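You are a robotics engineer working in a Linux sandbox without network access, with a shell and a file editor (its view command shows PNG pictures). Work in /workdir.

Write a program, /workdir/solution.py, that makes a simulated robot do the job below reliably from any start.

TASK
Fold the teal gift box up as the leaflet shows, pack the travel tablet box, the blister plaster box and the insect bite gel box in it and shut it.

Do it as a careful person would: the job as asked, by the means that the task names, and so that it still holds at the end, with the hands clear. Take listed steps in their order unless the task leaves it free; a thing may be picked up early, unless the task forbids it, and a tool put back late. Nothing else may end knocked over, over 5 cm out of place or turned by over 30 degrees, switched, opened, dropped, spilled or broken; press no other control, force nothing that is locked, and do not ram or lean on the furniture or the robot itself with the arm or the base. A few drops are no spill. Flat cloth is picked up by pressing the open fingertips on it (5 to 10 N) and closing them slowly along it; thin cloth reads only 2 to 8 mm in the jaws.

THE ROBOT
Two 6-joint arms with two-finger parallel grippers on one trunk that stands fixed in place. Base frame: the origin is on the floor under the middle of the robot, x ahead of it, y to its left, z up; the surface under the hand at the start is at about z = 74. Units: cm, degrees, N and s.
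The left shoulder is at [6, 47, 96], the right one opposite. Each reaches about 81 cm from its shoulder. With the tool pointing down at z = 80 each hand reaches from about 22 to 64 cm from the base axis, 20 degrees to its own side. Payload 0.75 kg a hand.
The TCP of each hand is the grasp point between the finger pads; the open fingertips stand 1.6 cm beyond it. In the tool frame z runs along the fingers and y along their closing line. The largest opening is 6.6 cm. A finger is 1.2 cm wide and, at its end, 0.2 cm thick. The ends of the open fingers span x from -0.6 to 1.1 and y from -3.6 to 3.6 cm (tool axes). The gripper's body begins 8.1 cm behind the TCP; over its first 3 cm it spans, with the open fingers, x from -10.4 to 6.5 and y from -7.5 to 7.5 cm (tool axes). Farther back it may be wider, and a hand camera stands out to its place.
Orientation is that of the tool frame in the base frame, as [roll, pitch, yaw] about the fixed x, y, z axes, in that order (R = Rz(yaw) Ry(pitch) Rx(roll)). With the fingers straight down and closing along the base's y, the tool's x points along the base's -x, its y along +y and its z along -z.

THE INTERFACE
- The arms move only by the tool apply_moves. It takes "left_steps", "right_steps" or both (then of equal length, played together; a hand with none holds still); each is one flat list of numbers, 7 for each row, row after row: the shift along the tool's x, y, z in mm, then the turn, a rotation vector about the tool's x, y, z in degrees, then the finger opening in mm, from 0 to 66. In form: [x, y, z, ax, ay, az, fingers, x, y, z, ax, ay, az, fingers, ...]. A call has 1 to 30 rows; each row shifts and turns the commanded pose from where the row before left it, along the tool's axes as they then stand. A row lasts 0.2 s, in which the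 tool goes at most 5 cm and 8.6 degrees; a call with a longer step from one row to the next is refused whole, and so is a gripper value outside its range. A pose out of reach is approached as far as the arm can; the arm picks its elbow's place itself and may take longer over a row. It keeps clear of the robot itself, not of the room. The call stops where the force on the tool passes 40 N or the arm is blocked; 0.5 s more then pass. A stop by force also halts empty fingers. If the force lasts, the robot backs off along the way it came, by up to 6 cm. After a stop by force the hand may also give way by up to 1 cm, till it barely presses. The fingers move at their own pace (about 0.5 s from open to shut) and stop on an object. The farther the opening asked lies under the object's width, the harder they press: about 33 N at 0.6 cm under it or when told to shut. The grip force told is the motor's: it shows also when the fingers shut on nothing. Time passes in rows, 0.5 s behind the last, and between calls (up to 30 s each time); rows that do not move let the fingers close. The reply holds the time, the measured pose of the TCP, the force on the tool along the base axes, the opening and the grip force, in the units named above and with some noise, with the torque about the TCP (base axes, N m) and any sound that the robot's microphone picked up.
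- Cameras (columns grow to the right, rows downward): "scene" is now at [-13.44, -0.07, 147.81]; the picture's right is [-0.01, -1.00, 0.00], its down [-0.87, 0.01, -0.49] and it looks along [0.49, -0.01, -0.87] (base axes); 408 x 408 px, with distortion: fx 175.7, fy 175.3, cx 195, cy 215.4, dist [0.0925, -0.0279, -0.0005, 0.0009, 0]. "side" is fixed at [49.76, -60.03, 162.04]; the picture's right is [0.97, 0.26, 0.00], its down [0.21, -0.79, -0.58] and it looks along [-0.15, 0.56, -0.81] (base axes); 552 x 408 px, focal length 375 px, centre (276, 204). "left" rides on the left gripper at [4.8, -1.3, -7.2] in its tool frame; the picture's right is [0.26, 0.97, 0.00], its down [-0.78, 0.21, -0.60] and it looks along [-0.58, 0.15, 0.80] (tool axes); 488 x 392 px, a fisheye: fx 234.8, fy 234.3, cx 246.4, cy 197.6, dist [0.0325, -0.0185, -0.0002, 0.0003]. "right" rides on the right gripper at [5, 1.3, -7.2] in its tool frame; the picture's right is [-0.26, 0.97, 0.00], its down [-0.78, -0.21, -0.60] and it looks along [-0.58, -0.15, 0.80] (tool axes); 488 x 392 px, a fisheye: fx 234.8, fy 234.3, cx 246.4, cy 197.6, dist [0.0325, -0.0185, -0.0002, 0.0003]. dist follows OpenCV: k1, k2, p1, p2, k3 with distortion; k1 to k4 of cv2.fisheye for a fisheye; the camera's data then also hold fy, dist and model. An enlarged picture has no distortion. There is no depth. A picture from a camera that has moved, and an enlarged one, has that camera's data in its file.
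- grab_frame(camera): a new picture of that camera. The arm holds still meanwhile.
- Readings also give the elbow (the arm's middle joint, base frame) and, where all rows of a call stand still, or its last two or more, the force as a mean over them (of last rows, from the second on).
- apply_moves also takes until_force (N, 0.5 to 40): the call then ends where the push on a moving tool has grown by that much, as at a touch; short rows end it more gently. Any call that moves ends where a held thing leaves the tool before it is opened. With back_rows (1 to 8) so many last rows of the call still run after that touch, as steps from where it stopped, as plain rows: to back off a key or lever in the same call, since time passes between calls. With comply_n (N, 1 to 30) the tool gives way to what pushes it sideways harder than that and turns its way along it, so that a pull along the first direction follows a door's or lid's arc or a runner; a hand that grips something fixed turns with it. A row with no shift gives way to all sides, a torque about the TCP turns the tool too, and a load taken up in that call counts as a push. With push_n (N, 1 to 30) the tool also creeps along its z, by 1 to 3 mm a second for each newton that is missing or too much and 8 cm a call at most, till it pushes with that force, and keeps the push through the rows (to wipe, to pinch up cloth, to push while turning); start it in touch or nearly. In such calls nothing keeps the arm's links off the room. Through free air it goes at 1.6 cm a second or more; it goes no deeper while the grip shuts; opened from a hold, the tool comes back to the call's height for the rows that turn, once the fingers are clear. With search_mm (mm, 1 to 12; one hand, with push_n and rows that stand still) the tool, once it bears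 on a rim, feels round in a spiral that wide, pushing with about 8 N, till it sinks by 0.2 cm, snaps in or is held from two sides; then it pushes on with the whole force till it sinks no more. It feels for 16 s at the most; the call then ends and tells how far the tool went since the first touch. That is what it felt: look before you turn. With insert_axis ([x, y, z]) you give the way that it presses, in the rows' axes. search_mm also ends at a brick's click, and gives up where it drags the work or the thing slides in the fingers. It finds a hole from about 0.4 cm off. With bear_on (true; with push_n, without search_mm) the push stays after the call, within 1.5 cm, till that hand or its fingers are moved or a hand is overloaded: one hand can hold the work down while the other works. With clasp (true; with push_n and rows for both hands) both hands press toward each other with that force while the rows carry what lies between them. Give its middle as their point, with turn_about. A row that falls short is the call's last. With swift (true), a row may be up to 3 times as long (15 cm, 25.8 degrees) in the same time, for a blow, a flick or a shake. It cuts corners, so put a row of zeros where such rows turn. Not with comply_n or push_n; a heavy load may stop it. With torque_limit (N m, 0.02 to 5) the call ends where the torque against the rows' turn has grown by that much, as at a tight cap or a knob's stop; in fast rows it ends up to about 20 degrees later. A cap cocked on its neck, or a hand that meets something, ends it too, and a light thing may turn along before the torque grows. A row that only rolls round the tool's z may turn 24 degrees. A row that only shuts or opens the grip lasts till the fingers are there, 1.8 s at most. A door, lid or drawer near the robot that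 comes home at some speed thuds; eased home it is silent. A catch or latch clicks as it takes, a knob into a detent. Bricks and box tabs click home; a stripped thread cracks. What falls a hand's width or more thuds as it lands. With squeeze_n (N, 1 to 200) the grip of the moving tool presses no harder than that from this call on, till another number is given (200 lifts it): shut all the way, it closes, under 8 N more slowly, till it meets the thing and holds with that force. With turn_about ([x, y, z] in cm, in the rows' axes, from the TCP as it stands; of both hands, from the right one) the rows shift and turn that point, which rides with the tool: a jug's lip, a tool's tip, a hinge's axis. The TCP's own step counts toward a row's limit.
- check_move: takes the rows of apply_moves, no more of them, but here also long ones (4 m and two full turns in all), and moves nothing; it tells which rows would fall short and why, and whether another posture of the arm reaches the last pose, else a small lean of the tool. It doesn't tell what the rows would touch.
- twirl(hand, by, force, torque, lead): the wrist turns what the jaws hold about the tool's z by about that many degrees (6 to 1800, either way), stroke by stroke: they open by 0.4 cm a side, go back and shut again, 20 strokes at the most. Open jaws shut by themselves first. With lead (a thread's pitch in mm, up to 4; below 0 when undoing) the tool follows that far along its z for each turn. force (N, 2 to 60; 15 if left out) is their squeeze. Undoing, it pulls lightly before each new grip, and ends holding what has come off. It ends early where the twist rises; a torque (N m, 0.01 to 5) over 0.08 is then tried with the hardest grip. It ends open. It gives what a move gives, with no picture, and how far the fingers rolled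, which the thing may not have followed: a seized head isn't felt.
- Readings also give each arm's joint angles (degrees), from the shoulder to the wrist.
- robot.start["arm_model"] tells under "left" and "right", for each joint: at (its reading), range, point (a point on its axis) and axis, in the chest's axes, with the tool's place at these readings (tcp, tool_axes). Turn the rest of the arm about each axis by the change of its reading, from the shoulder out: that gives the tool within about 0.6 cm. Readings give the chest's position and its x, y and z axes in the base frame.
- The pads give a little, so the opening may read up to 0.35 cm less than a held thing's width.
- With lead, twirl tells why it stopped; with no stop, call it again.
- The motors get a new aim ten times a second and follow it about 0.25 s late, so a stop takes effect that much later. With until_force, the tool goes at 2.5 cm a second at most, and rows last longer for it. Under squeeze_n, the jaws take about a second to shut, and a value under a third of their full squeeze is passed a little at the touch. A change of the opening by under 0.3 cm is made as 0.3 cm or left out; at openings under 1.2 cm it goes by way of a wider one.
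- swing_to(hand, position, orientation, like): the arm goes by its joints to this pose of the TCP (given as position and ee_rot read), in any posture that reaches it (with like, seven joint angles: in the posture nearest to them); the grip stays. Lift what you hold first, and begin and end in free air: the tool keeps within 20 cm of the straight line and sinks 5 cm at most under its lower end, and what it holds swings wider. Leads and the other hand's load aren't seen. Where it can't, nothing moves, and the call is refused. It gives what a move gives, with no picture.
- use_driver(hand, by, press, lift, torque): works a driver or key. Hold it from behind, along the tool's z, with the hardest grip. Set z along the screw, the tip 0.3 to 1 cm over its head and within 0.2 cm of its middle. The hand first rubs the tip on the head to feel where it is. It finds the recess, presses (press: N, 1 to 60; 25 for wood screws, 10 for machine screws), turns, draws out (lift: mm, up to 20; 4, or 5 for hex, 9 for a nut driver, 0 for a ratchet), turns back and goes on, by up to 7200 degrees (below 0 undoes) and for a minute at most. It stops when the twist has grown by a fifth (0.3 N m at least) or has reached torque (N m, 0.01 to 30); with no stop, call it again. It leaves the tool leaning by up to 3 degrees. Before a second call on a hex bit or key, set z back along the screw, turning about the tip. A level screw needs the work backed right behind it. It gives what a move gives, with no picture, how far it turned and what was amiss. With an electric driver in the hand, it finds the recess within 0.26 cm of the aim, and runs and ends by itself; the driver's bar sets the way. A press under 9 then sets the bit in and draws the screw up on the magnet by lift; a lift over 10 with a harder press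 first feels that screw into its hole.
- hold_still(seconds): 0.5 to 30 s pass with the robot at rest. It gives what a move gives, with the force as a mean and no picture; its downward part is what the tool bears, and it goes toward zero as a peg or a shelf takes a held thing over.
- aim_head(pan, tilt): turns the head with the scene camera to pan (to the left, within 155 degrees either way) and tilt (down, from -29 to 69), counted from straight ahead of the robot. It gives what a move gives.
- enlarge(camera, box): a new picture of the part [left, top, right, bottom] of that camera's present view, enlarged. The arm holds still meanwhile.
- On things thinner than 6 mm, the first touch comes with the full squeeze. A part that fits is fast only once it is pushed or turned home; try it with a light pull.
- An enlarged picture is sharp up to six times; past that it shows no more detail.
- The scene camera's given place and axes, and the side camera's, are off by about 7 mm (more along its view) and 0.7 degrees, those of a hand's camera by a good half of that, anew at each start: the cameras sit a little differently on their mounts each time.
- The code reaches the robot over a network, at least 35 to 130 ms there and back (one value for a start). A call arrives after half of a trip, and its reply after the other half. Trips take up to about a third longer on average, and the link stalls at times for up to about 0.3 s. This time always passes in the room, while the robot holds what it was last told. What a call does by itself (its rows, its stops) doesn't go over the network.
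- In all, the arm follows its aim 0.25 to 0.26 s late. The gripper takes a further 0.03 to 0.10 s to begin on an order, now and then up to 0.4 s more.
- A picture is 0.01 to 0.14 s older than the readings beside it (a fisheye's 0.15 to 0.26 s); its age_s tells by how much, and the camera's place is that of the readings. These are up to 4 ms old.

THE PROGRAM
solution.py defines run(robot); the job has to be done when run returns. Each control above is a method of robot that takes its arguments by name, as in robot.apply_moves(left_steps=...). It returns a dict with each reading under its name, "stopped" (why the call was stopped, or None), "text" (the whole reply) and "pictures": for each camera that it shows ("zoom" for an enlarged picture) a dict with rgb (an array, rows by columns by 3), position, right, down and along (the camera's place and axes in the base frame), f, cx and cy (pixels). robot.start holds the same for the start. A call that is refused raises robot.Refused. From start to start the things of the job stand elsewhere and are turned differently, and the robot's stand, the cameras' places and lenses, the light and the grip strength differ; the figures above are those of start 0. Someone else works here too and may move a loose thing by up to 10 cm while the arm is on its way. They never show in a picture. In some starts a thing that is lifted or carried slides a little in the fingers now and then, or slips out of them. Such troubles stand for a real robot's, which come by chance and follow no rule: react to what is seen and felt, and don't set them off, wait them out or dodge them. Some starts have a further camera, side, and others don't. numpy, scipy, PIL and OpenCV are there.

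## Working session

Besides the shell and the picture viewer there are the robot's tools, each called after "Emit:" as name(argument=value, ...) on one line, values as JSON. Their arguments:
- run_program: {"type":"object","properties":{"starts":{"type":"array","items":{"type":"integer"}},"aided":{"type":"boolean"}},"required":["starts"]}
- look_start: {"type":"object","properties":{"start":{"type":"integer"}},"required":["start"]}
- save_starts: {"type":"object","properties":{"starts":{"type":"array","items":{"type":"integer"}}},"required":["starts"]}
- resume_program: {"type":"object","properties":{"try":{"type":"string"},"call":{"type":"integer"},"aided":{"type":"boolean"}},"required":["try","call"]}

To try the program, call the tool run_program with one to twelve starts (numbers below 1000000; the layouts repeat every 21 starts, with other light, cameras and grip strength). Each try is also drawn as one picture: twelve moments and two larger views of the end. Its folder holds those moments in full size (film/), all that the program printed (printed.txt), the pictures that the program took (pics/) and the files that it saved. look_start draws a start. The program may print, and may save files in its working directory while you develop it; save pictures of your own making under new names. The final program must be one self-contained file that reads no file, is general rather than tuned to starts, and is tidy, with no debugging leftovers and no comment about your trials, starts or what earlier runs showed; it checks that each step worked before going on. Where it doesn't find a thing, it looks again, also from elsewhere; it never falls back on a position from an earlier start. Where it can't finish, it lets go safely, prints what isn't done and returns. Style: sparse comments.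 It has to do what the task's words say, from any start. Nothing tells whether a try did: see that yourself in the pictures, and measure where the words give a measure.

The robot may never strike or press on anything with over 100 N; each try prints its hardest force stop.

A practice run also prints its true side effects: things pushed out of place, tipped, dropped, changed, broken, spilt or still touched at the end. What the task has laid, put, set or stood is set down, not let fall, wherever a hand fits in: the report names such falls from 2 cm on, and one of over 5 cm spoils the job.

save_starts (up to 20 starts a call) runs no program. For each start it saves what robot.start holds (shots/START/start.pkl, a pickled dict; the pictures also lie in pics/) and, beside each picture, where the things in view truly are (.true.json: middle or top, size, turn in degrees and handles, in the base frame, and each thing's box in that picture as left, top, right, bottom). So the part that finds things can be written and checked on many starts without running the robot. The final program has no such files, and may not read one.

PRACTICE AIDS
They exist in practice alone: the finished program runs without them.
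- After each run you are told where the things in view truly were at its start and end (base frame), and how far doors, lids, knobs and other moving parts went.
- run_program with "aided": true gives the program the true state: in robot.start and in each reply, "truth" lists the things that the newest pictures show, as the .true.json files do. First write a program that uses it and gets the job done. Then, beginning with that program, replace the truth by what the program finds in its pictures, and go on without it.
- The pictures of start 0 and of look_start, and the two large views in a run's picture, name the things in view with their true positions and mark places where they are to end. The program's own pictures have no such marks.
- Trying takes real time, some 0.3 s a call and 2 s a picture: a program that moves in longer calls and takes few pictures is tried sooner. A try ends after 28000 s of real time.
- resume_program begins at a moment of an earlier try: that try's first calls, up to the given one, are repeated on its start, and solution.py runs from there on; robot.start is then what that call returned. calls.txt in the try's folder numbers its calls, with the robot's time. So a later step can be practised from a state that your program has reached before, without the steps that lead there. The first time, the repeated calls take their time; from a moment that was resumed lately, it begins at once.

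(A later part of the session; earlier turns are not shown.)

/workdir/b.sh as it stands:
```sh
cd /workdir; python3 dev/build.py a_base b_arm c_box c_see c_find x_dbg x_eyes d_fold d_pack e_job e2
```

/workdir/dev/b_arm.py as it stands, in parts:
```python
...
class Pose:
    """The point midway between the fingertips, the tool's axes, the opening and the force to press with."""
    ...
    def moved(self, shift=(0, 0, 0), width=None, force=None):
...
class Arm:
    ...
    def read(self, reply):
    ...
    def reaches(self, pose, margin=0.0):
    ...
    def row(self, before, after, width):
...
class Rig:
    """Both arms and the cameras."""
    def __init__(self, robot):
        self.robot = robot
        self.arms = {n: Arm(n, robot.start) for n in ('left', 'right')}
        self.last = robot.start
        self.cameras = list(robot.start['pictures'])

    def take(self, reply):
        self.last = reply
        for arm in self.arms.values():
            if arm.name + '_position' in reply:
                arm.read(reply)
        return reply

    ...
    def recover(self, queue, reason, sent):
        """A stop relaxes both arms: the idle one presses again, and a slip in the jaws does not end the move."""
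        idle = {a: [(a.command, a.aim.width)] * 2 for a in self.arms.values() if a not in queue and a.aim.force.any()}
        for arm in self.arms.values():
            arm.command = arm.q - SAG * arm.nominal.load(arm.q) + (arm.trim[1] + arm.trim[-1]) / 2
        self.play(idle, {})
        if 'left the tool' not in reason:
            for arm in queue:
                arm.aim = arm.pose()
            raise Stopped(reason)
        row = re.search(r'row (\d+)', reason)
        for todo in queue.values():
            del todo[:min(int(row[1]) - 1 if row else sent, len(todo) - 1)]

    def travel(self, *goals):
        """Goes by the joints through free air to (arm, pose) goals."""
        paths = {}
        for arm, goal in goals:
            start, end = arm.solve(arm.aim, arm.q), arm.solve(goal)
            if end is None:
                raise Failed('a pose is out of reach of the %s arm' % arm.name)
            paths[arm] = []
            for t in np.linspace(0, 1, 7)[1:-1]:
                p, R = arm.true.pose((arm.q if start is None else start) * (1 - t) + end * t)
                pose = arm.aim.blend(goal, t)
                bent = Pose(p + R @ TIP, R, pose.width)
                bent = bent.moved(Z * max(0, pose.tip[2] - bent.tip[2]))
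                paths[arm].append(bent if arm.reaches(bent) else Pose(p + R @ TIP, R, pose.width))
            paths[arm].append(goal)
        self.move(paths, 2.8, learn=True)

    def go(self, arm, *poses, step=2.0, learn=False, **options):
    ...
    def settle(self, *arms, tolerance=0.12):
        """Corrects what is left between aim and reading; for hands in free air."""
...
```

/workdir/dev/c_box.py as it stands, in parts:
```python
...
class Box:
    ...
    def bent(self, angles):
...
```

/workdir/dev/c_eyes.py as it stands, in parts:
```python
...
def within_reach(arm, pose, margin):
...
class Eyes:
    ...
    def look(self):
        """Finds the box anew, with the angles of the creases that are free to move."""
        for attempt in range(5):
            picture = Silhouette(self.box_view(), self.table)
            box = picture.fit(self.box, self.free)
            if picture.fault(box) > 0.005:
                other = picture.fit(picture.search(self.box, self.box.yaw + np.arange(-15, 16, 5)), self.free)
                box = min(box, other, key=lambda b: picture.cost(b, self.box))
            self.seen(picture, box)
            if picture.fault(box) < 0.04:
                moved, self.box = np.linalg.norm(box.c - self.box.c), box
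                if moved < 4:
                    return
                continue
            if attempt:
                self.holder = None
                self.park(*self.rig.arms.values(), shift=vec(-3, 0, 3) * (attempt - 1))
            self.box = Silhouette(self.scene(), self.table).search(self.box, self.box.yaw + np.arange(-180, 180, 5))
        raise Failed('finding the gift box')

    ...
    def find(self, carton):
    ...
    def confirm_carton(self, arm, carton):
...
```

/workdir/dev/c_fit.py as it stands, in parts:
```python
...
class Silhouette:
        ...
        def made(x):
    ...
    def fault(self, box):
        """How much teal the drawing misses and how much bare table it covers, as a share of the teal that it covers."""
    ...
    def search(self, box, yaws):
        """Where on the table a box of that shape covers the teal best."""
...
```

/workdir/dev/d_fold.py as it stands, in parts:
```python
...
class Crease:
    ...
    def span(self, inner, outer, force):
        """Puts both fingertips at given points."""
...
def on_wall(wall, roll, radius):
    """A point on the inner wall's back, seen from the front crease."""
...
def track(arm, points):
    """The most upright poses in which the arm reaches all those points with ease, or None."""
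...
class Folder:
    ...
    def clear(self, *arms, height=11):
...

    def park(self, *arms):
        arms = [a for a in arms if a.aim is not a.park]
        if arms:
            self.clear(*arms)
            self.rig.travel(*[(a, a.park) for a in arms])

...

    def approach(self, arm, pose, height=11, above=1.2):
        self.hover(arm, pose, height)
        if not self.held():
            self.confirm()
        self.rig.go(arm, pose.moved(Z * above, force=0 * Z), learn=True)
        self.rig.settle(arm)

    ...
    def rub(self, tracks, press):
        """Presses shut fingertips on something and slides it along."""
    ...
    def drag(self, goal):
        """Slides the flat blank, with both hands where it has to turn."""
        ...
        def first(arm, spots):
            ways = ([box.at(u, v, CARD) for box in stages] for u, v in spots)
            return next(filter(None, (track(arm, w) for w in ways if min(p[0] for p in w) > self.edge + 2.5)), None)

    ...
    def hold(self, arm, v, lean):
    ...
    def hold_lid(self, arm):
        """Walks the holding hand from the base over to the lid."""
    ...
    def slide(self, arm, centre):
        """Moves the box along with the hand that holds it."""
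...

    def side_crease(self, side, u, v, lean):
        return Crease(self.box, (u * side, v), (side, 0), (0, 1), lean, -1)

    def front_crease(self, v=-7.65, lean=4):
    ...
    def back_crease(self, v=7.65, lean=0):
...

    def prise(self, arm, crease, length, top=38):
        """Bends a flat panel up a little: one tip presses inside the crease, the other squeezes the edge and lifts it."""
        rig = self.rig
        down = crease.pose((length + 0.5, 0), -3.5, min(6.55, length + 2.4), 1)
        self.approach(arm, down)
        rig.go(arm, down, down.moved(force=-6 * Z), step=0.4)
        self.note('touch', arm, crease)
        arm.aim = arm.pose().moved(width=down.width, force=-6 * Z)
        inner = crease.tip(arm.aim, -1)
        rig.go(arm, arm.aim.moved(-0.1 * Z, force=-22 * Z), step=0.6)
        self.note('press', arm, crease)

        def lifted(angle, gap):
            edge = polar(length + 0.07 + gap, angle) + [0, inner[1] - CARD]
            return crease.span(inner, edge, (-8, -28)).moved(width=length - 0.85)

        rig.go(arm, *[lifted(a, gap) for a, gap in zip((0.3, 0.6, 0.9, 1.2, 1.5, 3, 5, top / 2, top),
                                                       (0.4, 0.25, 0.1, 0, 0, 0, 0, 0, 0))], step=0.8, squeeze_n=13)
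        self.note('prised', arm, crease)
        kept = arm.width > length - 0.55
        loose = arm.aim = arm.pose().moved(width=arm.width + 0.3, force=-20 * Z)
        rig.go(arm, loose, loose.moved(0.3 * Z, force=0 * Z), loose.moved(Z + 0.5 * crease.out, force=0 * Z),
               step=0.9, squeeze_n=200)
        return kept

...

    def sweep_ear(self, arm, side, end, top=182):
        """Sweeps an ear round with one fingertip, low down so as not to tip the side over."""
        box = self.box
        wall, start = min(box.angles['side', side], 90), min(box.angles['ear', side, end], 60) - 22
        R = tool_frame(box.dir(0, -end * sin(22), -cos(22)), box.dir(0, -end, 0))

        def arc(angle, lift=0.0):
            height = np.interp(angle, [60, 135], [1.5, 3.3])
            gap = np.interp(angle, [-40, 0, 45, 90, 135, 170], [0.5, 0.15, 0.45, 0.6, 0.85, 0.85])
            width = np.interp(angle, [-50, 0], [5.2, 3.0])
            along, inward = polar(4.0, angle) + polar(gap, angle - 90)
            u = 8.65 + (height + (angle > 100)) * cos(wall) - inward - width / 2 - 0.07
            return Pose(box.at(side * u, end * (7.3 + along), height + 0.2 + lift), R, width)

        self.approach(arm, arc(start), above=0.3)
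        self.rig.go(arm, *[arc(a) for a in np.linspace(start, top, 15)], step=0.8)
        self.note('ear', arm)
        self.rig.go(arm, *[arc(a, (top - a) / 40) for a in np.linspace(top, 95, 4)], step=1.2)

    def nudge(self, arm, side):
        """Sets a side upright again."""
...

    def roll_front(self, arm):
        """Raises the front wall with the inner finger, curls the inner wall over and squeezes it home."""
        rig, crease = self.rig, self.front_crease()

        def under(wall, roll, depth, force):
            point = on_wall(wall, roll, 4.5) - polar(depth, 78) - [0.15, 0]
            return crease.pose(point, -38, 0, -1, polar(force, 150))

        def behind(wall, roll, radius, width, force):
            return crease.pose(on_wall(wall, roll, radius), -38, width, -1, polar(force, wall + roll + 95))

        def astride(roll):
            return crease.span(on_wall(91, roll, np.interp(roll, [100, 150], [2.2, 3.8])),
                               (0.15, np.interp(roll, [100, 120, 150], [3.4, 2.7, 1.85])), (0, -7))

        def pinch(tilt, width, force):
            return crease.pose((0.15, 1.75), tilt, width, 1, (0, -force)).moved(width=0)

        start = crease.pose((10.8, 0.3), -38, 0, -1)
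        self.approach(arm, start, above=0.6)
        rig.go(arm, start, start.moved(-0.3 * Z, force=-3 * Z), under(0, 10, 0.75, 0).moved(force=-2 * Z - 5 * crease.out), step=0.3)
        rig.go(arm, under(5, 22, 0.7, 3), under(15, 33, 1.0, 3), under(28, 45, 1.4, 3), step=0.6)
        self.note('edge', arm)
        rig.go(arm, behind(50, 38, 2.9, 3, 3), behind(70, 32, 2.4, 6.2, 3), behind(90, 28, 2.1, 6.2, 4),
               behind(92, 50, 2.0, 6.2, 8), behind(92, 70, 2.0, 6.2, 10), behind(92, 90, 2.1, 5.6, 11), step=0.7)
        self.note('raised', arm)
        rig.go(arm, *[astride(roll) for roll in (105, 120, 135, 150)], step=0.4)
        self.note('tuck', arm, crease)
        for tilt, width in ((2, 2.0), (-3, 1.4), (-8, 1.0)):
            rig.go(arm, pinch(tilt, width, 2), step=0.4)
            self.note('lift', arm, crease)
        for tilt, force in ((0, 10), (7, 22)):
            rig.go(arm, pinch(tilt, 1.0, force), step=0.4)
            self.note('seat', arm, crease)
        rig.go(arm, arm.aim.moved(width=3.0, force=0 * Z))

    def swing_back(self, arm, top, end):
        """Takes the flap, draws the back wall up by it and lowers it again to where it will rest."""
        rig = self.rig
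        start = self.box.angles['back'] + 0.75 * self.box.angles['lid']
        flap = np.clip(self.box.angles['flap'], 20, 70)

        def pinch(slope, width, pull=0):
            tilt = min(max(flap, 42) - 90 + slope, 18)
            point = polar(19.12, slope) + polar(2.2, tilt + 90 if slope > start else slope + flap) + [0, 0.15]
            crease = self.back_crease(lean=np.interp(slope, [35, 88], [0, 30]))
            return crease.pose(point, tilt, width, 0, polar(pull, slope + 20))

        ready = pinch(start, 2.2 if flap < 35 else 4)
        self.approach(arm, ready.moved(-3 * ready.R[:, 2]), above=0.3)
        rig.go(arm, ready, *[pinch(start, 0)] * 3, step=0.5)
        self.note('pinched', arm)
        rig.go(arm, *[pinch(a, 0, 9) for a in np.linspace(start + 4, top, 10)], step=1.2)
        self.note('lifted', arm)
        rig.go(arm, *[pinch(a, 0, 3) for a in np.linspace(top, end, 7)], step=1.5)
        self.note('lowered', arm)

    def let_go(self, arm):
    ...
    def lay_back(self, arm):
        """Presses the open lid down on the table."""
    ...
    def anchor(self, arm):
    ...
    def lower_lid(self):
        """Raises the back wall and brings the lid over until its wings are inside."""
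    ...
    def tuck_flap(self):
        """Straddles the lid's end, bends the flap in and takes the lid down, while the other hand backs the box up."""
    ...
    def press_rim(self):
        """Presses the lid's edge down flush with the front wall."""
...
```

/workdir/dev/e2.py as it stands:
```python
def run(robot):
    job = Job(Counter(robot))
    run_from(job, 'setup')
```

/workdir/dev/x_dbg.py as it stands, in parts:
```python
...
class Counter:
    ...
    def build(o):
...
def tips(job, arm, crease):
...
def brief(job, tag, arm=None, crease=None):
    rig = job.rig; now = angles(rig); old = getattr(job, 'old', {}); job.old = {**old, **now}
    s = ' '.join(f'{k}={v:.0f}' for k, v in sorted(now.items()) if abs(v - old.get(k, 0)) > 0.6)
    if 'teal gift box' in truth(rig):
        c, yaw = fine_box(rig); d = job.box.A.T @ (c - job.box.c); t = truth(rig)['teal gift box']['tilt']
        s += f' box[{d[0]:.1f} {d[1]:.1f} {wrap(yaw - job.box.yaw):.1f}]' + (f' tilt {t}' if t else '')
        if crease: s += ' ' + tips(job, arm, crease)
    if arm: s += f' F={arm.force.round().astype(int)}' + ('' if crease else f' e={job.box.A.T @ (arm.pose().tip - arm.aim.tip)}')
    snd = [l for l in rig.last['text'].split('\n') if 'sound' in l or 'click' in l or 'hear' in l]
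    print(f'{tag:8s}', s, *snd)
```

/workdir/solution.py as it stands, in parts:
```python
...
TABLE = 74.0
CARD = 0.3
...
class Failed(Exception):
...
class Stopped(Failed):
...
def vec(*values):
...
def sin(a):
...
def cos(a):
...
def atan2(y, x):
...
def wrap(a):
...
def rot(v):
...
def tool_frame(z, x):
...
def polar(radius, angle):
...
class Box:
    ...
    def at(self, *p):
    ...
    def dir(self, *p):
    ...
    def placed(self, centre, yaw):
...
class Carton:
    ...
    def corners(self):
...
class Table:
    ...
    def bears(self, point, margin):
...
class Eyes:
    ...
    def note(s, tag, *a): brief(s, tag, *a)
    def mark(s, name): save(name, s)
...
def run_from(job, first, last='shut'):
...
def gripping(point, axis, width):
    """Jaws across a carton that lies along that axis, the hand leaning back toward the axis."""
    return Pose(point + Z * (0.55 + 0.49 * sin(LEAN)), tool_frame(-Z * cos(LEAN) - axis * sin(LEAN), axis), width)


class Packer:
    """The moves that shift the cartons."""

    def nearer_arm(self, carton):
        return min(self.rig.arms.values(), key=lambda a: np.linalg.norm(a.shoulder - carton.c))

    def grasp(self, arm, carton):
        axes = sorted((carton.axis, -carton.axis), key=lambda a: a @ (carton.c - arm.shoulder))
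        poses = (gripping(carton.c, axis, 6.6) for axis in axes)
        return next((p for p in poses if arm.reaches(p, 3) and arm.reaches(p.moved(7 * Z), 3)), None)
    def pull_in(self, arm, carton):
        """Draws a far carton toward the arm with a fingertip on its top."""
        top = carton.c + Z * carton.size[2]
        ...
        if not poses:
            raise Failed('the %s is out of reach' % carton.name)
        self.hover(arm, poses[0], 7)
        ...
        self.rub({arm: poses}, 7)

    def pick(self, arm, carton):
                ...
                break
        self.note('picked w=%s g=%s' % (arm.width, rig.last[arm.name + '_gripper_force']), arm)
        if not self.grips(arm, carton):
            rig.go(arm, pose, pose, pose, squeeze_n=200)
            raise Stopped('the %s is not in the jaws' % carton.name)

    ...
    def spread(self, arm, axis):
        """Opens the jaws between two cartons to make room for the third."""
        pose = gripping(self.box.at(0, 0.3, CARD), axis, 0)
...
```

```bash
cd /workdir && python3 - <<'EOF'
s=open('dev/d_fold.py').read()
def swap(start, end, new):
    global s
    a=s.index(start); b=s.index(end,a); s=s[:a]+new+s[b:]
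swap("    def park(self","    def approach(",'''    def park(self, *arms, shift=0):
        arms = [a for a in arms if a.aim is not a.park or np.any(shift)]
        if arms:
            self.clear(*arms)
            self.rig.travel(*[(a, a.park.moved(shift) if np.any(shift) else a.park) for a in arms])

    def hover(self, arm, pose, height):
        self.clear(arm, height=height)
        self.rig.travel((arm, within_reach(arm, pose.moved(Z * max(0, TABLE + height - pose.tip[2]), force=0 * Z), 2)))

''')
s=s.replace("min(p[0] for p in w) > self.edge + 2.5","min(p[0] for p in w) > self.table.edge + 2.5")
s=s.replace('''    def side_crease(''','''    def swivel(self, arm, v, turn):
        """Turns the box about the hand that holds it."""
        pivot, spot = self.holder.pose().tip * [1, 1, 0], self.box.at(0, v, CARD)
        poses = track(arm, [pivot + rot(Z * turn * t) @ (spot - pivot) for t in np.linspace(0, 1, 4)])
        if poses:
            self.hover(arm, poses[0], 9)
            self.rub({arm: poses}, 11)
            self.park(arm)

    def side_crease(''')
swap("    def prise(","    def sweep_ear(",'''    def prise(self, arm, crease, length, top=42):
        """Bends a flat panel up a little: one tip presses inside the crease, the other squeezes the edge and lifts it."""
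        rig = self.rig
        down = crease.pose((length + 0.5, 0), -3, min(6.55, length + 2.4), 1)
        self.approach(arm, down)
        rig.go(arm, down, down.moved(force=-6 * Z), step=0.4)
        level = crease.tip(arm.pose(), -1)[1] - 0.1

        def spanning(inner, outer, pinch):
            pose = crease.span((inner, level), outer + vec(0, level - 0.2), (-4, -25))
            return pose.moved(width=pose.width - pinch)

        for gap in (0, 0.4, 0.4, 0.4, 0.4):
            inner, outer = (crease.tip(arm.pose(), finger)[0] for finger in (-1, 1))
            rig.go(arm, *[spanning(inner, (outer - gap, 0), 0)] * 2, step=0.6, squeeze_n=18)
            self.note('close', arm, crease)
            if gap and arm.grip > 5:
                break
        inner, outer = (crease.tip(arm.pose(), finger)[0] for finger in (-1, 1))
        for angles in ((2, 4, 8, 16), (top / 2 + 8, top)):
            rig.go(arm, *[spanning(inner + (outer - length - 0.25 - inner) * a / top,
                                   polar(length, a) + [outer - length, 0], 0.3) for a in angles], step=0.8, squeeze_n=18)
            self.note('prised', arm, crease)
        loose = arm.aim = arm.pose().moved(width=arm.width + 0.4, force=-20 * Z)
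        rig.go(arm, loose, loose.moved(0.3 * Z, force=0 * Z), loose.moved(Z + 0.5 * crease.out, force=0 * Z),
               step=0.9, squeeze_n=200)

    def feel(self, arm, way, force, reach):
        """Creeps that way until the hand bears on something; returns how far it went."""
        start, gone = arm.aim, 0
        for _ in range(6):
            self.rig.go(arm, *[start.moved(way * (gone + 0.12), force=way * force)] * 2, step=0.5)
            before, gone = gone, (arm.pose().tip - start.tip) @ way
            self.note('feel %.2f' % gone)
            if gone - before < 0.12 or gone > reach:
                break
        return gone

    def push(self, arm, crease, length, rest, top, width):
        """Swings a panel that stands a little up over to that angle with the outer finger."""
        rig, grip, rest = self.rig, length * 0.76, min(rest, 100)
        under = np.clip(length * sin(rest) - 0.2, 0.3, 1.1)

        def arc(angle, force, off=0.0):
            if angle < 75:
                point = polar(length, angle) - polar(np.interp(angle, [rest, 75], [under, length - grip]), 75)
            else:
                point = polar(grip, angle) + polar(0.15, angle - 90)
            return crease.pose(point + [off + 0.07, 0.05], np.interp(angle, [90, 150], [-8, -3]), width, 1,
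                               polar(force, max(angle, 50) + 90))

        self.approach(arm, arc(rest, 0, 1.3), above=1.5)
        rig.go(arm, arc(rest, 0, 1.3), arc(rest, 0, 0.3), step=0.5, learn=True)
        off = np.clip(0.3 - self.feel(arm, -crease.out, 6, 0.8), -0.5, 0.4)
        angles = np.linspace(rest, min(top, 135), 19)[1:]
        rig.go(arm, *[arc(a, np.interp(a, [30, 60, 135], [7, 6, 9]), off * min(1, 2 - a / 75)) for a in angles], step=0.6)
        self.note('pushed', arm, crease)
        for force in (11, 15, 19, 23, 25, 25, 25):
            tip = crease.tip(arm.pose(), 1)
            angle = atan2(tip[1] - 0.35, tip[0]) % 360
            if top <= 135 or angle > top:
                break
            aim = crease.pose(tip + polar(0.25, angle + 100), -3, width, 1, polar(force, max(angle + 105, 255)))
            rig.go(arm, aim, aim, step=0.5)
            self.note('bear %.0f' % angle, arm, crease)
        rig.go(arm, *[arc(a, 0).moved(Z * (top - a) / 30) for a in np.linspace(min(top, 160) - 5, 65, 5)], step=1.2)

''')
swap("    def roll_front(","    def swing_back(",'''    def roll_front(self, arm):
        """Raises the front wall, curls the inner wall over and squeezes it home; tells whether the tabs clicked."""
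        rig, crease, angles = self.rig, self.front_crease(), self.box.angles
        wall, roll = max(angles['front'], 0), angles['top'] + angles['inner']

        def under(wall, roll, depth, force):
            point = on_wall(wall, roll, 4.5) - polar(depth, 78) - [0.15, 0]
            return crease.pose(np.maximum(point, [-9, 0.1]), -38, 0, -1, polar(force, 150))

        def behind(wall, roll, radius, width, force):
            return crease.pose(on_wall(wall, roll, radius), -38, width, -1, polar(force, wall + roll + 65))

        def astride(roll, lift=0.0):
            return crease.span(on_wall(91, roll, np.interp(roll, [100, 150], [2.4, 3.8])) + [0, lift],
                               (0.15, np.interp(roll, [100, 120, 150], [3.4, 2.7, 1.85])), (-3, -7))

        def outside(wall, off, tilt):
            return crease.pose(polar(4.8, wall) - polar(1.3, max(wall, 75)) + [0.2 + off, 0], tilt, 6.6, 1, (-4, 0))

        def pinch(tilt, force):
            return crease.pose((0.15, 1.75), tilt, np.interp(tilt, [-8, 2], [1, 2]) if force < 5 else 1, 1, (0, -force))

        if roll > 70:
            self.approach(arm, outside(wall, 1, -8))
            rig.go(arm, outside(wall, 1, -8), *[outside(a, 0, -8) for a in np.linspace(wall, 91, 5)],
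                   outside(91, 0, -25), astride(min(roll, 120), 0.8), step=0.6)
        else:
            start = under(wall, roll, 0.9, 0)
            self.approach(arm, start.moved(1.2 * crease.out), above=0.6)
            rig.go(arm, start.moved(1.2 * crease.out), start.moved(0.3 * crease.out), step=0.5, learn=True)
            self.feel(arm, -crease.out, 5, 0.6)
            rig.go(arm, *[under(max(a, wall), b, depth, 3) for a, b, depth in ((5, 22, 0.8), (15, 33, 1.0), (28, 45, 1.4))
                          if a + b > wall + roll], behind(max(50, wall), 38, 2.8, 3, 3), step=0.6)
            self.note('edge', arm)
            rig.go(arm, behind(70, 32, 2.0, 6.2, 3), behind(90, 28, 1.6, 6.2, 5), step=0.7)
            self.note('up', arm)
            rig.go(arm, behind(92, 50, 1.8, 6.2, 10), behind(92, 70, 2.05, 6.2, 12), behind(92, 90, 2.3, 5.6, 12), step=0.6)
        self.note('raised', arm)
        rig.go(arm, *[astride(a) for a in np.linspace(np.clip(roll, 105, 120), 150, 4)], step=0.4)
        self.note('tuck', arm, crease)
        rig.heard = ''
        for tilt, force in ((2, 2), (-3, 2), (-8, 2), (0, 10), (7, 20), (13, 22)):
            rig.go(arm, pinch(tilt, force).moved(width=0), step=0.4)
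            self.note('seat', arm, crease)
            if tilt > 2 and 'click' in rig.heard:
                break
        rig.go(arm, arm.pose().moved(width=3.5), arm.pose().moved(width=3.5))
        return 'click' in rig.heard

''')
open('dev/d_fold.py','w').write(s)

s=open('dev/b_arm.py').read()
s=s.replace("""        self.cameras = list""","""        self.heard = ''
        self.cameras = list""")
s=s.replace("""        self.last = reply
        for arm""","""        self.last = reply
        self.heard += ''.join(re.findall(r'heard: .*', reply['text']))
        for arm""")
swap("        if 'left the tool' not in reason:","    def travel(",'''        row = re.search(r'row (\\d+)', reason)
        for todo in queue.values():
            del todo[:min(int(row[1]) - 1 if row else sent, len(todo) - 1)]
        if 'left the tool' not in reason:
            for arm, todo in queue.items():
                arm.aim = arm.pose().moved(width=todo[0][1])
            raise Stopped(reason)

''')
open('dev/b_arm.py','w').write(s)

s=open('dev/c_eyes.py').read()
s=s.replace("if picture.fault(box) < 0.04:","if picture.fault(box) < 0.04 * (attempt + 1):")
open('dev/c_eyes.py','w').write(s)
EOF
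cat > dev/d_pack.py <<'EOF'
# ---------------------------------------------------------------- moves on the cartons

LEAN = 22


def gripping(point, axis, lean, width):
    """Jaws across a carton that lies along that axis, the hand leaning back toward the axis."""
    return Pose(point + Z * (0.55 + 0.49 * abs(sin(lean))), tool_frame(-Z * cos(lean) - axis * sin(lean), axis), width)


def graspable(arm, point, axis, lean):
    pose = gripping(point, axis, lean, 6.6)
    return arm.reaches(pose, 3) and arm.reaches(pose.moved(7 * Z), 3)


class Packer:
    """The moves that shift the cartons."""

    def nearer_arm(self, carton):
        return min(self.rig.arms.values(), key=lambda a: np.linalg.norm(a.shoulder - carton.c))

    def grasp(self, arm, carton, leans):
        axes = sorted((carton.axis, -carton.axis), key=lambda a: a @ (carton.c - arm.shoulder))
        return next(((a, lean) for lean in leans for a in axes if graspable(arm, carton.c, a, lean)), None)

    def draw_in(self, arm, carton):
        """Slides a carton to an easier reach with a fingertip on its top."""
        top = carton.c + Z * carton.size[2]
        way = (arm.shoulder - top) * [1, 1, 0]
        way *= np.clip(np.linalg.norm(way) - 52, -8, 12) / np.linalg.norm(way)
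        poses = track(arm, [top + t * way for t in np.linspace(0, 1, 4)])
        if not poses:
            raise Failed('the %s is out of reach' % carton.name)
        self.hover(arm, poses[0].moved(width=6.6), 8)
        self.confirm_carton(arm, carton)
        self.rub({arm: poses}, 7)

    def pick(self, arm, carton, axis, lean):
        rig = self.rig
        self.hover(arm, gripping(carton.c, axis, lean, 6.6), 8)
        self.confirm_carton(arm, carton)
        pose = gripping(carton.c, carton.axis * np.sign(carton.axis @ axis), lean, 6.6)
        rig.go(arm, pose.moved(2.5 * Z), learn=True)
        rig.settle(arm)
        rig.go(arm, pose, step=0.6, learn=True)
        for _ in range(5):
            before = arm.width
            rig.go(arm, *[pose.moved(width=0)] * 3, step=0.5, squeeze_n=10)
            if before - arm.width < 0.1:
                break
        self.note('picked w=%s g=%s' % (arm.width, arm.grip), arm)
        self.check_grip(arm, carton)
        self.carrying = arm, pose

    def check_grip(self, arm, carton):
        if not 1.2 < arm.width < carton.size[1] + 0.4:
            self.carrying = None
            raise Stopped('the %s is not in the jaws' % carton.name)

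    def set_down(self, arm, pose):
        rig, pose = self.rig, pose.moved(width=0)
        rig.go(arm, pose, pose.moved(force=-2 * Z), step=0.6)
        self.note('put', arm)
        self.carrying = None
        loose = pose.moved(width=arm.width + 0.7)
        rig.go(arm, loose, loose, loose, loose.moved(2.5 * Z), step=0.6, squeeze_n=200)

    def put(self, arm, carton, point, axis, lean, height):
        rig, pose = self.rig, gripping(point, axis, lean, 0)
        self.hover(arm, pose, height)
        self.check_grip(arm, carton)
        rig.go(arm, pose.moved(2.5 * Z), learn=True)
        rig.settle(arm)
        self.check_grip(arm, carton)
        carton.c, carton.axis = point, axis
        self.set_down(arm, pose)

    def spread(self, arm, axis):
        """Opens the jaws between two cartons to make room for the third."""
        pose = gripping(self.box.at(0, 0.3, CARD), axis, LEAN, 0)
        wide = pose.moved(width=4.5)
        self.rig.go(arm, arm.aim.moved(width=0), pose.moved(2.5 * Z), learn=True)
        self.rig.go(arm, pose, wide, wide, wide, wide.moved(width=3.5), wide.moved(2.5 * Z, width=3.5), step=0.5)
EOF
cat > dev/e_job.py <<'EOF'
# ---------------------------------------------------------------- the job

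SIDES = [('side', s) for s in (-1, 1)] + [('ear', s, e) for s in (-1, 1) for e in (-1, 1)]
FRONT = ['front', 'top', 'inner']
LID = ['back', 'lid', 'flap', ('wing', -1), ('wing', 1), 'tilt']


class Job(Folder, Packer, Eyes, Debug):
    def __init__(self, robot):
        self.rig = Rig(robot)
        self.cartons = [Carton('travel tablet box', (8.5, 4.0, 1.8), -93),
                        Carton('blister plaster box', (9.0, 4.2, 1.7), -46),
                        Carton('insect bite gel box', (10.0, 3.0, 2.0), 131)]
        self.head_shift, self.head_turn = np.zeros(3), np.eye(3)
        self.holder = self.carrying = None
        self.free = []

    def until(self, done, step, what, tries=5, look=None):
        """Repeats a step until a fresh look shows that it has worked."""
        for _ in range(tries):
            if done():
                return
            try:
                step()
                self.park(*self.idle())
            except Failed as trouble:
                self.note('STOP %s' % trouble)
                self.back_off()
            (look or self.look)()
        if not done():
            raise Failed(what)

    def idle(self):
        return [a for a in self.rig.arms.values() if a is not self.holder]

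    def back_off(self):
        """After a broken-off move: sets down what is carried, lets go and takes the free hands away."""
        if self.holder and not self.holder.aim.force.any():
            self.holder = None
        for attempt in range(4):
            try:
                if self.carrying and not attempt:
                    self.hover(*self.carrying, 8)
                    self.set_down(*self.carrying)
                self.carrying = None
                for arm in self.idle():
                    if arm.aim is not arm.park:
                        arm.aim = arm.pose().moved(width=min(arm.width + 1.2, 6.6))
                        self.rig.go(arm, arm.aim, arm.aim, arm.aim.moved(-1.5 * attempt * arm.aim.R[:, 2]), squeeze_n=200)
                return self.park(*self.idle())
            except Failed as trouble:
                self.note('STOP again %s' % trouble)
        raise Failed('getting the hands clear')

    def station(self, y):
        x = np.clip(self.table.edge + 8.9, 42, 44.5)
        return vec(x, self.box.flip * (y + np.sign(y) * 0.45 * (x - 42)), TABLE)

    def askew(self):
        return wrap(90 + 90 * self.box.flip - self.box.yaw)

    def secure(self, arm, v, lean, y):
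        """Has that hand hold the base down, at the place on the table where the next folds are made."""
        if self.holder is not arm:
            self.release()
            self.hold(arm, v, lean)
            self.holder = arm
        if np.linalg.norm(self.box.c - self.station(y)) > 2:
            self.slide(arm, self.station(y))
            self.look()
        if arm is self.back:
            self.square(self.front, -11, self.angle('front'))
        else:
            self.square(self.back, 19, self.angle('back'))

    def square(self, arm, v, raised=0):
        if abs(self.askew()) > 5 and raised < 12:
            self.swivel(arm, v, self.askew())
            self.look()

    def release(self):
        if self.holder:
            self.holder = None
            self.park(*self.idle())
            self.look()

    def zone(self):
        """The part of the table that the blank and the hands sweep."""
        box = self.box
        goals = [box.placed(self.station(y), 90 + 90 * box.flip) for y in (-7, 3)]
        points = [b.at(u, v, 0) for b, m in zip([box] + goals, (0, 0.5, 4.5))
                  for u in (-13.5 - m / 2, 13.5 + m / 2) for v in (-18 - m, 31 + m)]
        return cv2.convexHull(np.float32(points)[:, :2].copy())

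    def free_spot(self, arm, carton, lean):
        others, zone = [c.c for c in self.cartons if c is not carton], self.zone()
        spots = sorted((vec(x, y, TABLE) for x in range(30, 66, 2) for y in range(-60, 61, 2)),
                       key=lambda p: np.linalg.norm(p - carton.c))
        for spot in spots:
            if (self.table.bears(spot, 7) and cv2.pointPolygonTest(zone, spot[:2].tolist(), True) < -4.5
                    and all(np.linalg.norm(spot - p) > 11.5 for p in others) and graspable(arm, spot, -X, lean)
                    and all(graspable(arm, spot + d, -X, LEAN) for d in (2 * X, -3 * X))):
                return spot
        raise Failed('there is no free place for the %s' % carton.name)

    def set_aside(self, carton):
        arm = self.nearer_arm(carton)
        grasp = self.grasp(arm, carton, (LEAN, 12, 2, 32))
        if not grasp:
            return self.draw_in(arm, carton)
        spot = self.free_spot(arm, carton, grasp[1])
        self.pick(arm, carton, *grasp)
        self.put(arm, carton, spot, -X, grasp[1], 4.5)

    def make_room(self):
        def out_of_way(carton):
            return (all(cv2.pointPolygonTest(self.zone(), p[:2].tolist(), True) < -0.5 for p in carton.corners())
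                    and self.grasp(self.nearer_arm(carton), carton, [LEAN]))

        for carton in self.cartons:
            self.find(carton)
        for carton in self.cartons:
            self.until(lambda: out_of_way(carton), lambda: self.set_aside(carton), 'moving the %s aside' % carton.name,
                       look=lambda: self.find(carton))

    def centre_blank(self):
        goal = self.box.placed(self.station(-7), 90 + 90 * self.box.flip)
        self.until(lambda: np.linalg.norm(self.box.c - goal.c) < 1.5 and abs(self.askew()) < 4,
                   lambda: self.drag(goal), 'centring the blank', 8)

    def angle(self, *hinge):
        return self.box.angles[hinge if len(hinge) > 1 else hinge[0]]

    def bend(self, hinge, crease, length, top, width):
        """One step of bending a panel: a flat one is prised up, one that stands up is pushed over."""
        if self.angle(hinge) < 8:
            self.prise(self.back, crease, length)
        else:
            self.push(self.back, crease, length, self.angle(hinge), top, width)

    def fold_sides(self):
        def fold(side):
            self.secure(self.front, -1.8, 42, -7)
            self.bend(('side', side), self.side_crease(side, 8.65, 3.6, 27 if side < 0 else 16), 4.8, 151, 6)

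        self.free = SIDES
        for side in (-1, 1):
            self.until(lambda: self.angle('side', side) > 82, lambda: fold(side), 'folding a side up', 8)

    def fold_ears(self):
        def fold(side, end):
            if end > 0:
                self.secure(self.front, -1.8, 42, -7)
            else:
                self.secure(self.back, 4, 42, 3)
            self.sweep_ear(self.back if end > 0 else self.front, side, end)

        for end in (1, -1):
            for side in (-1, 1):
                self.until(lambda: self.angle('ear', side, end) > 82, lambda: fold(side, end), 'folding an ear in')

    def fold_front(self):
        def fold():
            self.secure(self.back, 4, 42, 3)
            if self.angle('front') + self.angle('top') + self.angle('inner') < 8:
                return self.prise(self.front, self.front_crease(-13.15), 4.5)
            for side in (-1, 1):
                if self.angle('side', side) < 80:
                    self.nudge(self.front, side)
            if self.roll_front(self.front):
                self.box = self.box.bent({'front': 90, 'top': 82, 'inner': 98})

        def rolled():
            return self.angle('front') > 82 and self.angle('top') + self.angle('inner') > 160

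        self.free = SIDES + FRONT
        self.until(rolled, fold, 'rolling the front wall into its slots', 8)
        self.box = self.box.bent({'front': 90, 'top': 82, 'inner': 98, ('side', -1): 89.5, ('side', 1): 89.5})

    def lid_raised(self):
        return self.angle('back') + self.angle('lid') > 19

    def fold_back(self):
        def fold():
            self.secure(self.front, 1, 28, 3)
            if self.angle('flap') < 11:
                return self.prise(self.back, self.back_crease(26.77), 3.9, 52)
            self.swing_back(self.back, 87, 36)
            self.let_go(self.back)

        self.free = LID
        self.until(self.lid_raised, fold, 'folding the back wall up', 7)

    def fold_lid(self):
        def pin():
            if not self.pinned or self.holder is None:
                self.pinned = False
                self.secure(self.front, 1, 28, 3)
                self.lay_back(self.back)
                self.hold_lid(self.front)
                self.pinned = True
                self.park(self.back)
                self.look()
            self.square(self.back, 24.5)

        def wing(side):
            pin()
            self.bend(('wing', side), self.side_crease(side, 8.2, 21.5, 24 if side < 0 else 12), 4.1, 170, 4)

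        def flap():
            pin()
            self.bend('flap', self.back_crease(26.77), 3.9, 100, 3)

        self.pinned = False
        for side in (-1, 1):
            self.until(lambda: self.angle('wing', side) > 86, lambda: wing(side), 'bending a wing', 8)
        self.until(lambda: self.angle('flap') > 38, flap, 'bending the flap')
        if self.holder:
            self.rig.go(self.front, self.front.aim.moved(force=0 * Z),
                        self.front.aim.moved(self.box.dir(0, -2, 6), force=0 * Z), step=0.6)
        self.release()
        self.mark('bent')
        self.until(self.lid_raised, self.raise_lid, 'raising the lid again')

    def raise_lid(self):
        self.anchor(self.front)
        self.swing_back(self.back, 80, 33)
        self.let_go(self.back)

    def inside(self, carton):
        return np.all(np.abs((carton.corners() - self.box.at(0, 0.3, 0)) @ self.box.A)[:, :2] < (8, 7))

    def pack(self):
        def pack(carton, u):
            arm = self.nearer_arm(carton)
            grasp = self.grasp(arm, carton, [LEAN])
            if not grasp:
                return self.set_aside(carton)
            axis = self.box.dir(0, 1 if arm is self.back else -1, 0)
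            self.pick(arm, carton, *grasp)
            self.put(arm, carton, self.box.at(u, 0.3, CARD), axis, LEAN, 19 if arm is self.back else 8)
            if u < 0:
                self.spread(arm, axis)
            self.clear(arm, height=19)

        def look(carton):
            self.look()
            self.find(carton)

        for carton, u in zip(self.cartons, (3.3, -3.3, 0)):
            self.find(carton)
            self.until(lambda: self.inside(carton), lambda: pack(carton, u), 'packing the ' + carton.name,
                       look=lambda: look(carton))

    def shut(self):
        def lower():
            self.anchor(self.front)
            self.lower_lid()
            self.tuck_flap()

        self.until(lambda: self.angle('back') + self.angle('lid') > 168, lower, 'tucking the lid in', 1)
        self.press_rim()
        self.park(self.front)
        self.look()
EOF
python3 - <<'EOF'
s=open('/workdir/dev/x_dbg.py').read()
s=s.replace("""        if crease: s += ' ' + tips(job, arm, crease)""","""        s = re.sub(r' box\\[-?0.[012] -?0.[012] -?0.\\d\\]', '', s)
        if crease: s += ' ' + tips(job, arm, crease)""")
open('/workdir/dev/x_dbg.py','w').write(s)
open('/workdir/b.sh','w').write("cd /workdir; python3 dev/build.py a_base b_arm c_box c_see c_find c_fit c_eyes x_dbg x_eyes d_fold d_pack e_job e2; python3 -c 'import solution'\n")
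open('/workdir/dev/e2.py','w').write("def run(robot):\n    job = Job(Counter(robot))\n    run_from(job, 'setup', 'fold_sides')\n")
EOF
sh b.sh; python3 -m pyflakes solution.py 2>&1 | head
```

```text
python3.13: No module named pyflakes
```

Emit:
run_program(starts=[0,10], aided=true)

```text
start 0: the program ran to its end; ended at 214 s after 135 calls; force stops 0; side effects: none; picture: runs/058_start0/film.png
truly, at the start (base frame, cm): teal gift box middle [38.7, 1.0, 74.1], turned 152.0 degrees; travel tablet box middle [56.6, 23.7, 74.9], turned -24.0 degrees; teal gift box inside top [38.7, 0.9, 74.3], turned 152.0 degrees; blister plaster box middle [52.3, 39.0, 74.8], turned 78.0 degrees; insect bite gel box middle [39.5, -39.9, 75.0], turned -15.0 degrees; teal gift box back wall middle [34.1, -7.9, 74.1], turned to -0.0 degrees (shut 90.0, open 0.0); teal gift box lid middle [29.6, -16.3, 74.1], turned to -0.0 degrees (shut 90.0, open 0.0); teal gift box left back ear middle [43.9, -13.0, 74.1], turned to 0.0 degrees (shut 90.0, open 0.0); teal gift box right front ear middle [33.7, 15.2, 74.1], turned to -0.0 degrees (shut 90.0, open 0.0); teal gift box right back ear middle [24.3, -2.7, 74.1], turned to 0.0 degrees (shut 90.0, open 0.0); teal gift box left lid wing middle [38.3, -21.3, 74.1], turned to 0.0 degrees (shut 90.0, open 0.0); teal gift box right lid wing middle [20.6, -11.9, 74.1], turned to 0.0 degrees (shut 90.0, open 0.0); teal gift box left side middle [48.5, -4.1, 74.1], turned to 0.0 degrees (shut 90.0, open 0.0); teal gift box inner wall middle [46.0, 14.8, 74.1], turned to -0.0 degrees (shut 90.0, open 0.0); teal gift box right side middle [28.9, 6.2, 74.1], turned to 0.0 degrees (shut 90.0, open 0.0); teal gift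 box wall top middle [44.7, 12.4, 74.1], turned to -0.0 degrees (shut 90.0, open 0.0)
truly, at the end (base frame, cm): teal gift box middle [38.7, 1.0, 74.1], turned 152.0 degrees; travel tablet box middle [61.8, 28.1, 74.9], turned 0.0 degrees; teal gift box inside top [38.7, 0.9, 74.3], turned 152.0 degrees; blister plaster box middle [52.3, 39.0, 74.8], turned 78.0 degrees; insect bite gel box middle [39.5, -39.9, 75.0], turned -15.0 degrees; teal gift box lid flap middle [25.4, -24.4, 74.1], turned to 0.0 degrees (shut 90.0, open 0.0); teal gift box left lid wing middle [38.3, -21.3, 74.1], turned to 0.0 degrees (shut 90.0, open 0.0); teal gift box lid middle [29.6, -16.3, 74.1], turned to -0.0 degrees (shut 90.0, open 0.0); teal gift box right front ear middle [33.7, 15.2, 74.1], turned to -0.0 degrees (shut 90.0, open 0.0); teal gift box inner wall middle [46.0, 14.8, 74.1], turned to -0.0 degrees (shut 90.0, open 0.0); teal gift box left back ear middle [43.9, -13.0, 74.1], turned to 0.0 degrees (shut 90.0, open 0.0); teal gift box wall top middle [44.7, 12.4, 74.1], turned to -0.0 degrees (shut 90.0, open 0.0); teal gift box front wall middle [43.4, 9.9, 74.1], turned to -0.0 degrees (shut 90.0, open 0.0); teal gift box right lid wing middle [20.6, -11.9, 74.1], turned to 0.0 degrees (shut 90.0, open 0.0); teal gift box back wall middle [34.1, -7.9, 74.1], turned to -0.0 degrees (shut 90.0, open 0.0); camomile tea box middle [42.5, -84.5, 84.0], turned -90.0 degrees
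truly, parts that move: teal gift box back wall turns from 90 (shut) to 0 (open) degrees: -0 at the start, -0 to -0 on the way, -0 at the end; teal gift box lid turns from 90 (shut) to 0 (open) degrees: -0 at the start, -0 to -0 on the way, -0 at the end; teal gift box left back ear turns from 90 (shut) to 0 (open) degrees: 0 at the start, 0 to 0 on the way, 0 at the end; teal gift box right front ear turns from 90 (shut) to 0 (open) degrees: -0 at the start, -0 to -0 on the way, -0 at the end; teal gift box right back ear turns from 90 (shut) to 0 (open) degrees: 0 at the start, 0 to 0 on the way, 0 at the end; teal gift box left lid wing turns from 90 (shut) to 0 (open) degrees: 0 at the start, 0 to 0 on the way, 0 at the end; teal gift box right lid wing turns from 90 (shut) to 0 (open) degrees: 0 at the start, 0 to 0 on the way, 0 at the end; teal gift box left side turns from 90 (shut) to 0 (open) degrees: 0 at the start, 0 to 0 on the way, 0 at the end
make_room <run_path>.Failed: moving the travel tablet box aside
{'FW': 0, 'WT': 0, 'IW': 0, 'BW': 0, 'LID': 0, 'FL': 0, 's-': 0, 'e--': 0, 'e-+': 0, 'w-': 0, 's+': 0, 'e+-': 0, 'e++': 0, 'w+': 0, 'T': 0} calls 135

start 10: the program ran to its end; ended at 259 s after 167 calls; force stops 0; side effects: none; picture: runs/058_start10/film.png
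truly, at the start (base frame, cm): teal gift box middle [48.0, -17.0, 74.1], turned -4.0 degrees; travel tablet box middle [30.6, 6.5, 74.9], turned -72.0 degrees; teal gift box inside top [48.0, -16.9, 74.3], turned -4.0 degrees; blister plaster box middle [54.8, 25.5, 74.8], turned -36.0 degrees; insect bite gel box middle [42.1, -48.4, 75.0], turned -82.0 degrees; teal gift box inner wall middle [47.0, -32.5, 74.1], turned to 0.0 degrees (shut 90.0, open 0.0); teal gift box wall top middle [47.2, -29.8, 74.1], turned to -0.0 degrees (shut 90.0, open 0.0); teal gift box front wall middle [47.3, -27.1, 74.1], turned to -0.0 degrees (shut 90.0, open 0.0); teal gift box left front ear middle [36.3, -26.5, 74.1], turned to -0.0 degrees (shut 90.0, open 0.0); teal gift box right front ear middle [58.4, -28.0, 74.1], turned to -0.0 degrees (shut 90.0, open 0.0); teal gift box left side middle [37.0, -16.3, 74.1], turned to 0.0 degrees (shut 90.0, open 0.0); teal gift box right side middle [59.1, -17.8, 74.1], turned to 0.0 degrees (shut 90.0, open 0.0); teal gift box left lid wing middle [39.3, 3.5, 74.1], turned to 0.0 degrees (shut 90.0, open 0.0); teal gift box left back ear middle [37.7, -6.3, 74.1], turned to 0.0 degrees (shut 90.0, open 0.0); teal gift box back wall middle [48.7, -7.0, 74.1], turned to -0.0 degrees (shut 90.0, open 0.0); teal gift box lid middle [49.3, 2.5, 74.1], turned to 0.0 degrees (shut 90.0, open 0.0)
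truly, at the end (base frame, cm): teal gift box middle [48.0, -17.0, 74.1], turned -4.0 degrees; travel tablet box middle [50.6, 43.7, 74.9], turned 0.0 degrees; teal gift box inside top [48.0, -16.9, 74.3], turned -4.0 degrees; blister plaster box middle [64.1, 27.8, 74.8], turned 0.0 degrees; insect bite gel box middle [42.1, -48.4, 75.0], turned -82.0 degrees; teal gift box inner wall middle [47.0, -32.5, 74.1], turned to 0.0 degrees (shut 90.0, open 0.0); teal gift box left front ear middle [36.3, -26.5, 74.1], turned to -0.0 degrees (shut 90.0, open 0.0); teal gift box wall top middle [47.2, -29.8, 74.1], turned to -0.0 degrees (shut 90.0, open 0.0); teal gift box front wall middle [47.3, -27.1, 74.1], turned to -0.0 degrees (shut 90.0, open 0.0); teal gift box right front ear middle [58.4, -28.0, 74.1], turned to -0.0 degrees (shut 90.0, open 0.0); teal gift box left side middle [37.0, -16.3, 74.1], turned to 0.0 degrees (shut 90.0, open 0.0); teal gift box lid flap middle [49.9, 11.6, 74.1], turned to 0.0 degrees (shut 90.0, open 0.0); teal gift box right side middle [59.1, -17.8, 74.1], turned to 0.0 degrees (shut 90.0, open 0.0); teal gift box left back ear middle [37.7, -6.3, 74.1], turned to 0.0 degrees (shut 90.0, open 0.0); teal gift box back wall middle [48.7, -7.0, 74.1], turned to -0.0 degrees (shut 90.0, open 0.0)
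truly, parts that move: teal gift box inner wall turns from 90 (shut) to 0 (open) degrees: 0 at the start, 0 to 0 on the way, 0 at the end; teal gift box wall top turns from 90 (shut) to 0 (open) degrees: -0 at the start, -0 to -0 on the way, -0 at the end; teal gift box front wall turns from 90 (shut) to 0 (open) degrees: -0 at the start, -0 to -0 on the way, -0 at the end; teal gift box left front ear turns from 90 (shut) to 0 (open) degrees: -0 at the start, -0 to -0 on the way, -0 at the end; teal gift box right front ear turns from 90 (shut) to 0 (open) degrees: -0 at the start, -0 to -0 on the way, -0 at the end; teal gift box left side turns from 90 (shut) to 0 (open) degrees: 0 at the start, 0 to 0 on the way, 0 at the end; teal gift box right side turns from 90 (shut) to 0 (open) degrees: 0 at the start, 0 to 0 on the way, 0 at the end; teal gift box left lid wing turns from 90 (shut) to 0 (open) degrees: 0 at the start, 0 to 0 on the way, 0 at the end
make_room <run_path>.Failed: moving the blister plaster box aside
{'FW': 0, 'WT': 0, 'IW': 0, 'BW': 0, 'LID': 0, 'FL': 0, 's-': 0, 'e--': 0, 'e-+': 0, 'w-': 0, 's+': 0, 'e+-': 0, 'e++': 0, 'w+': 0, 'T': 0} calls 167
```

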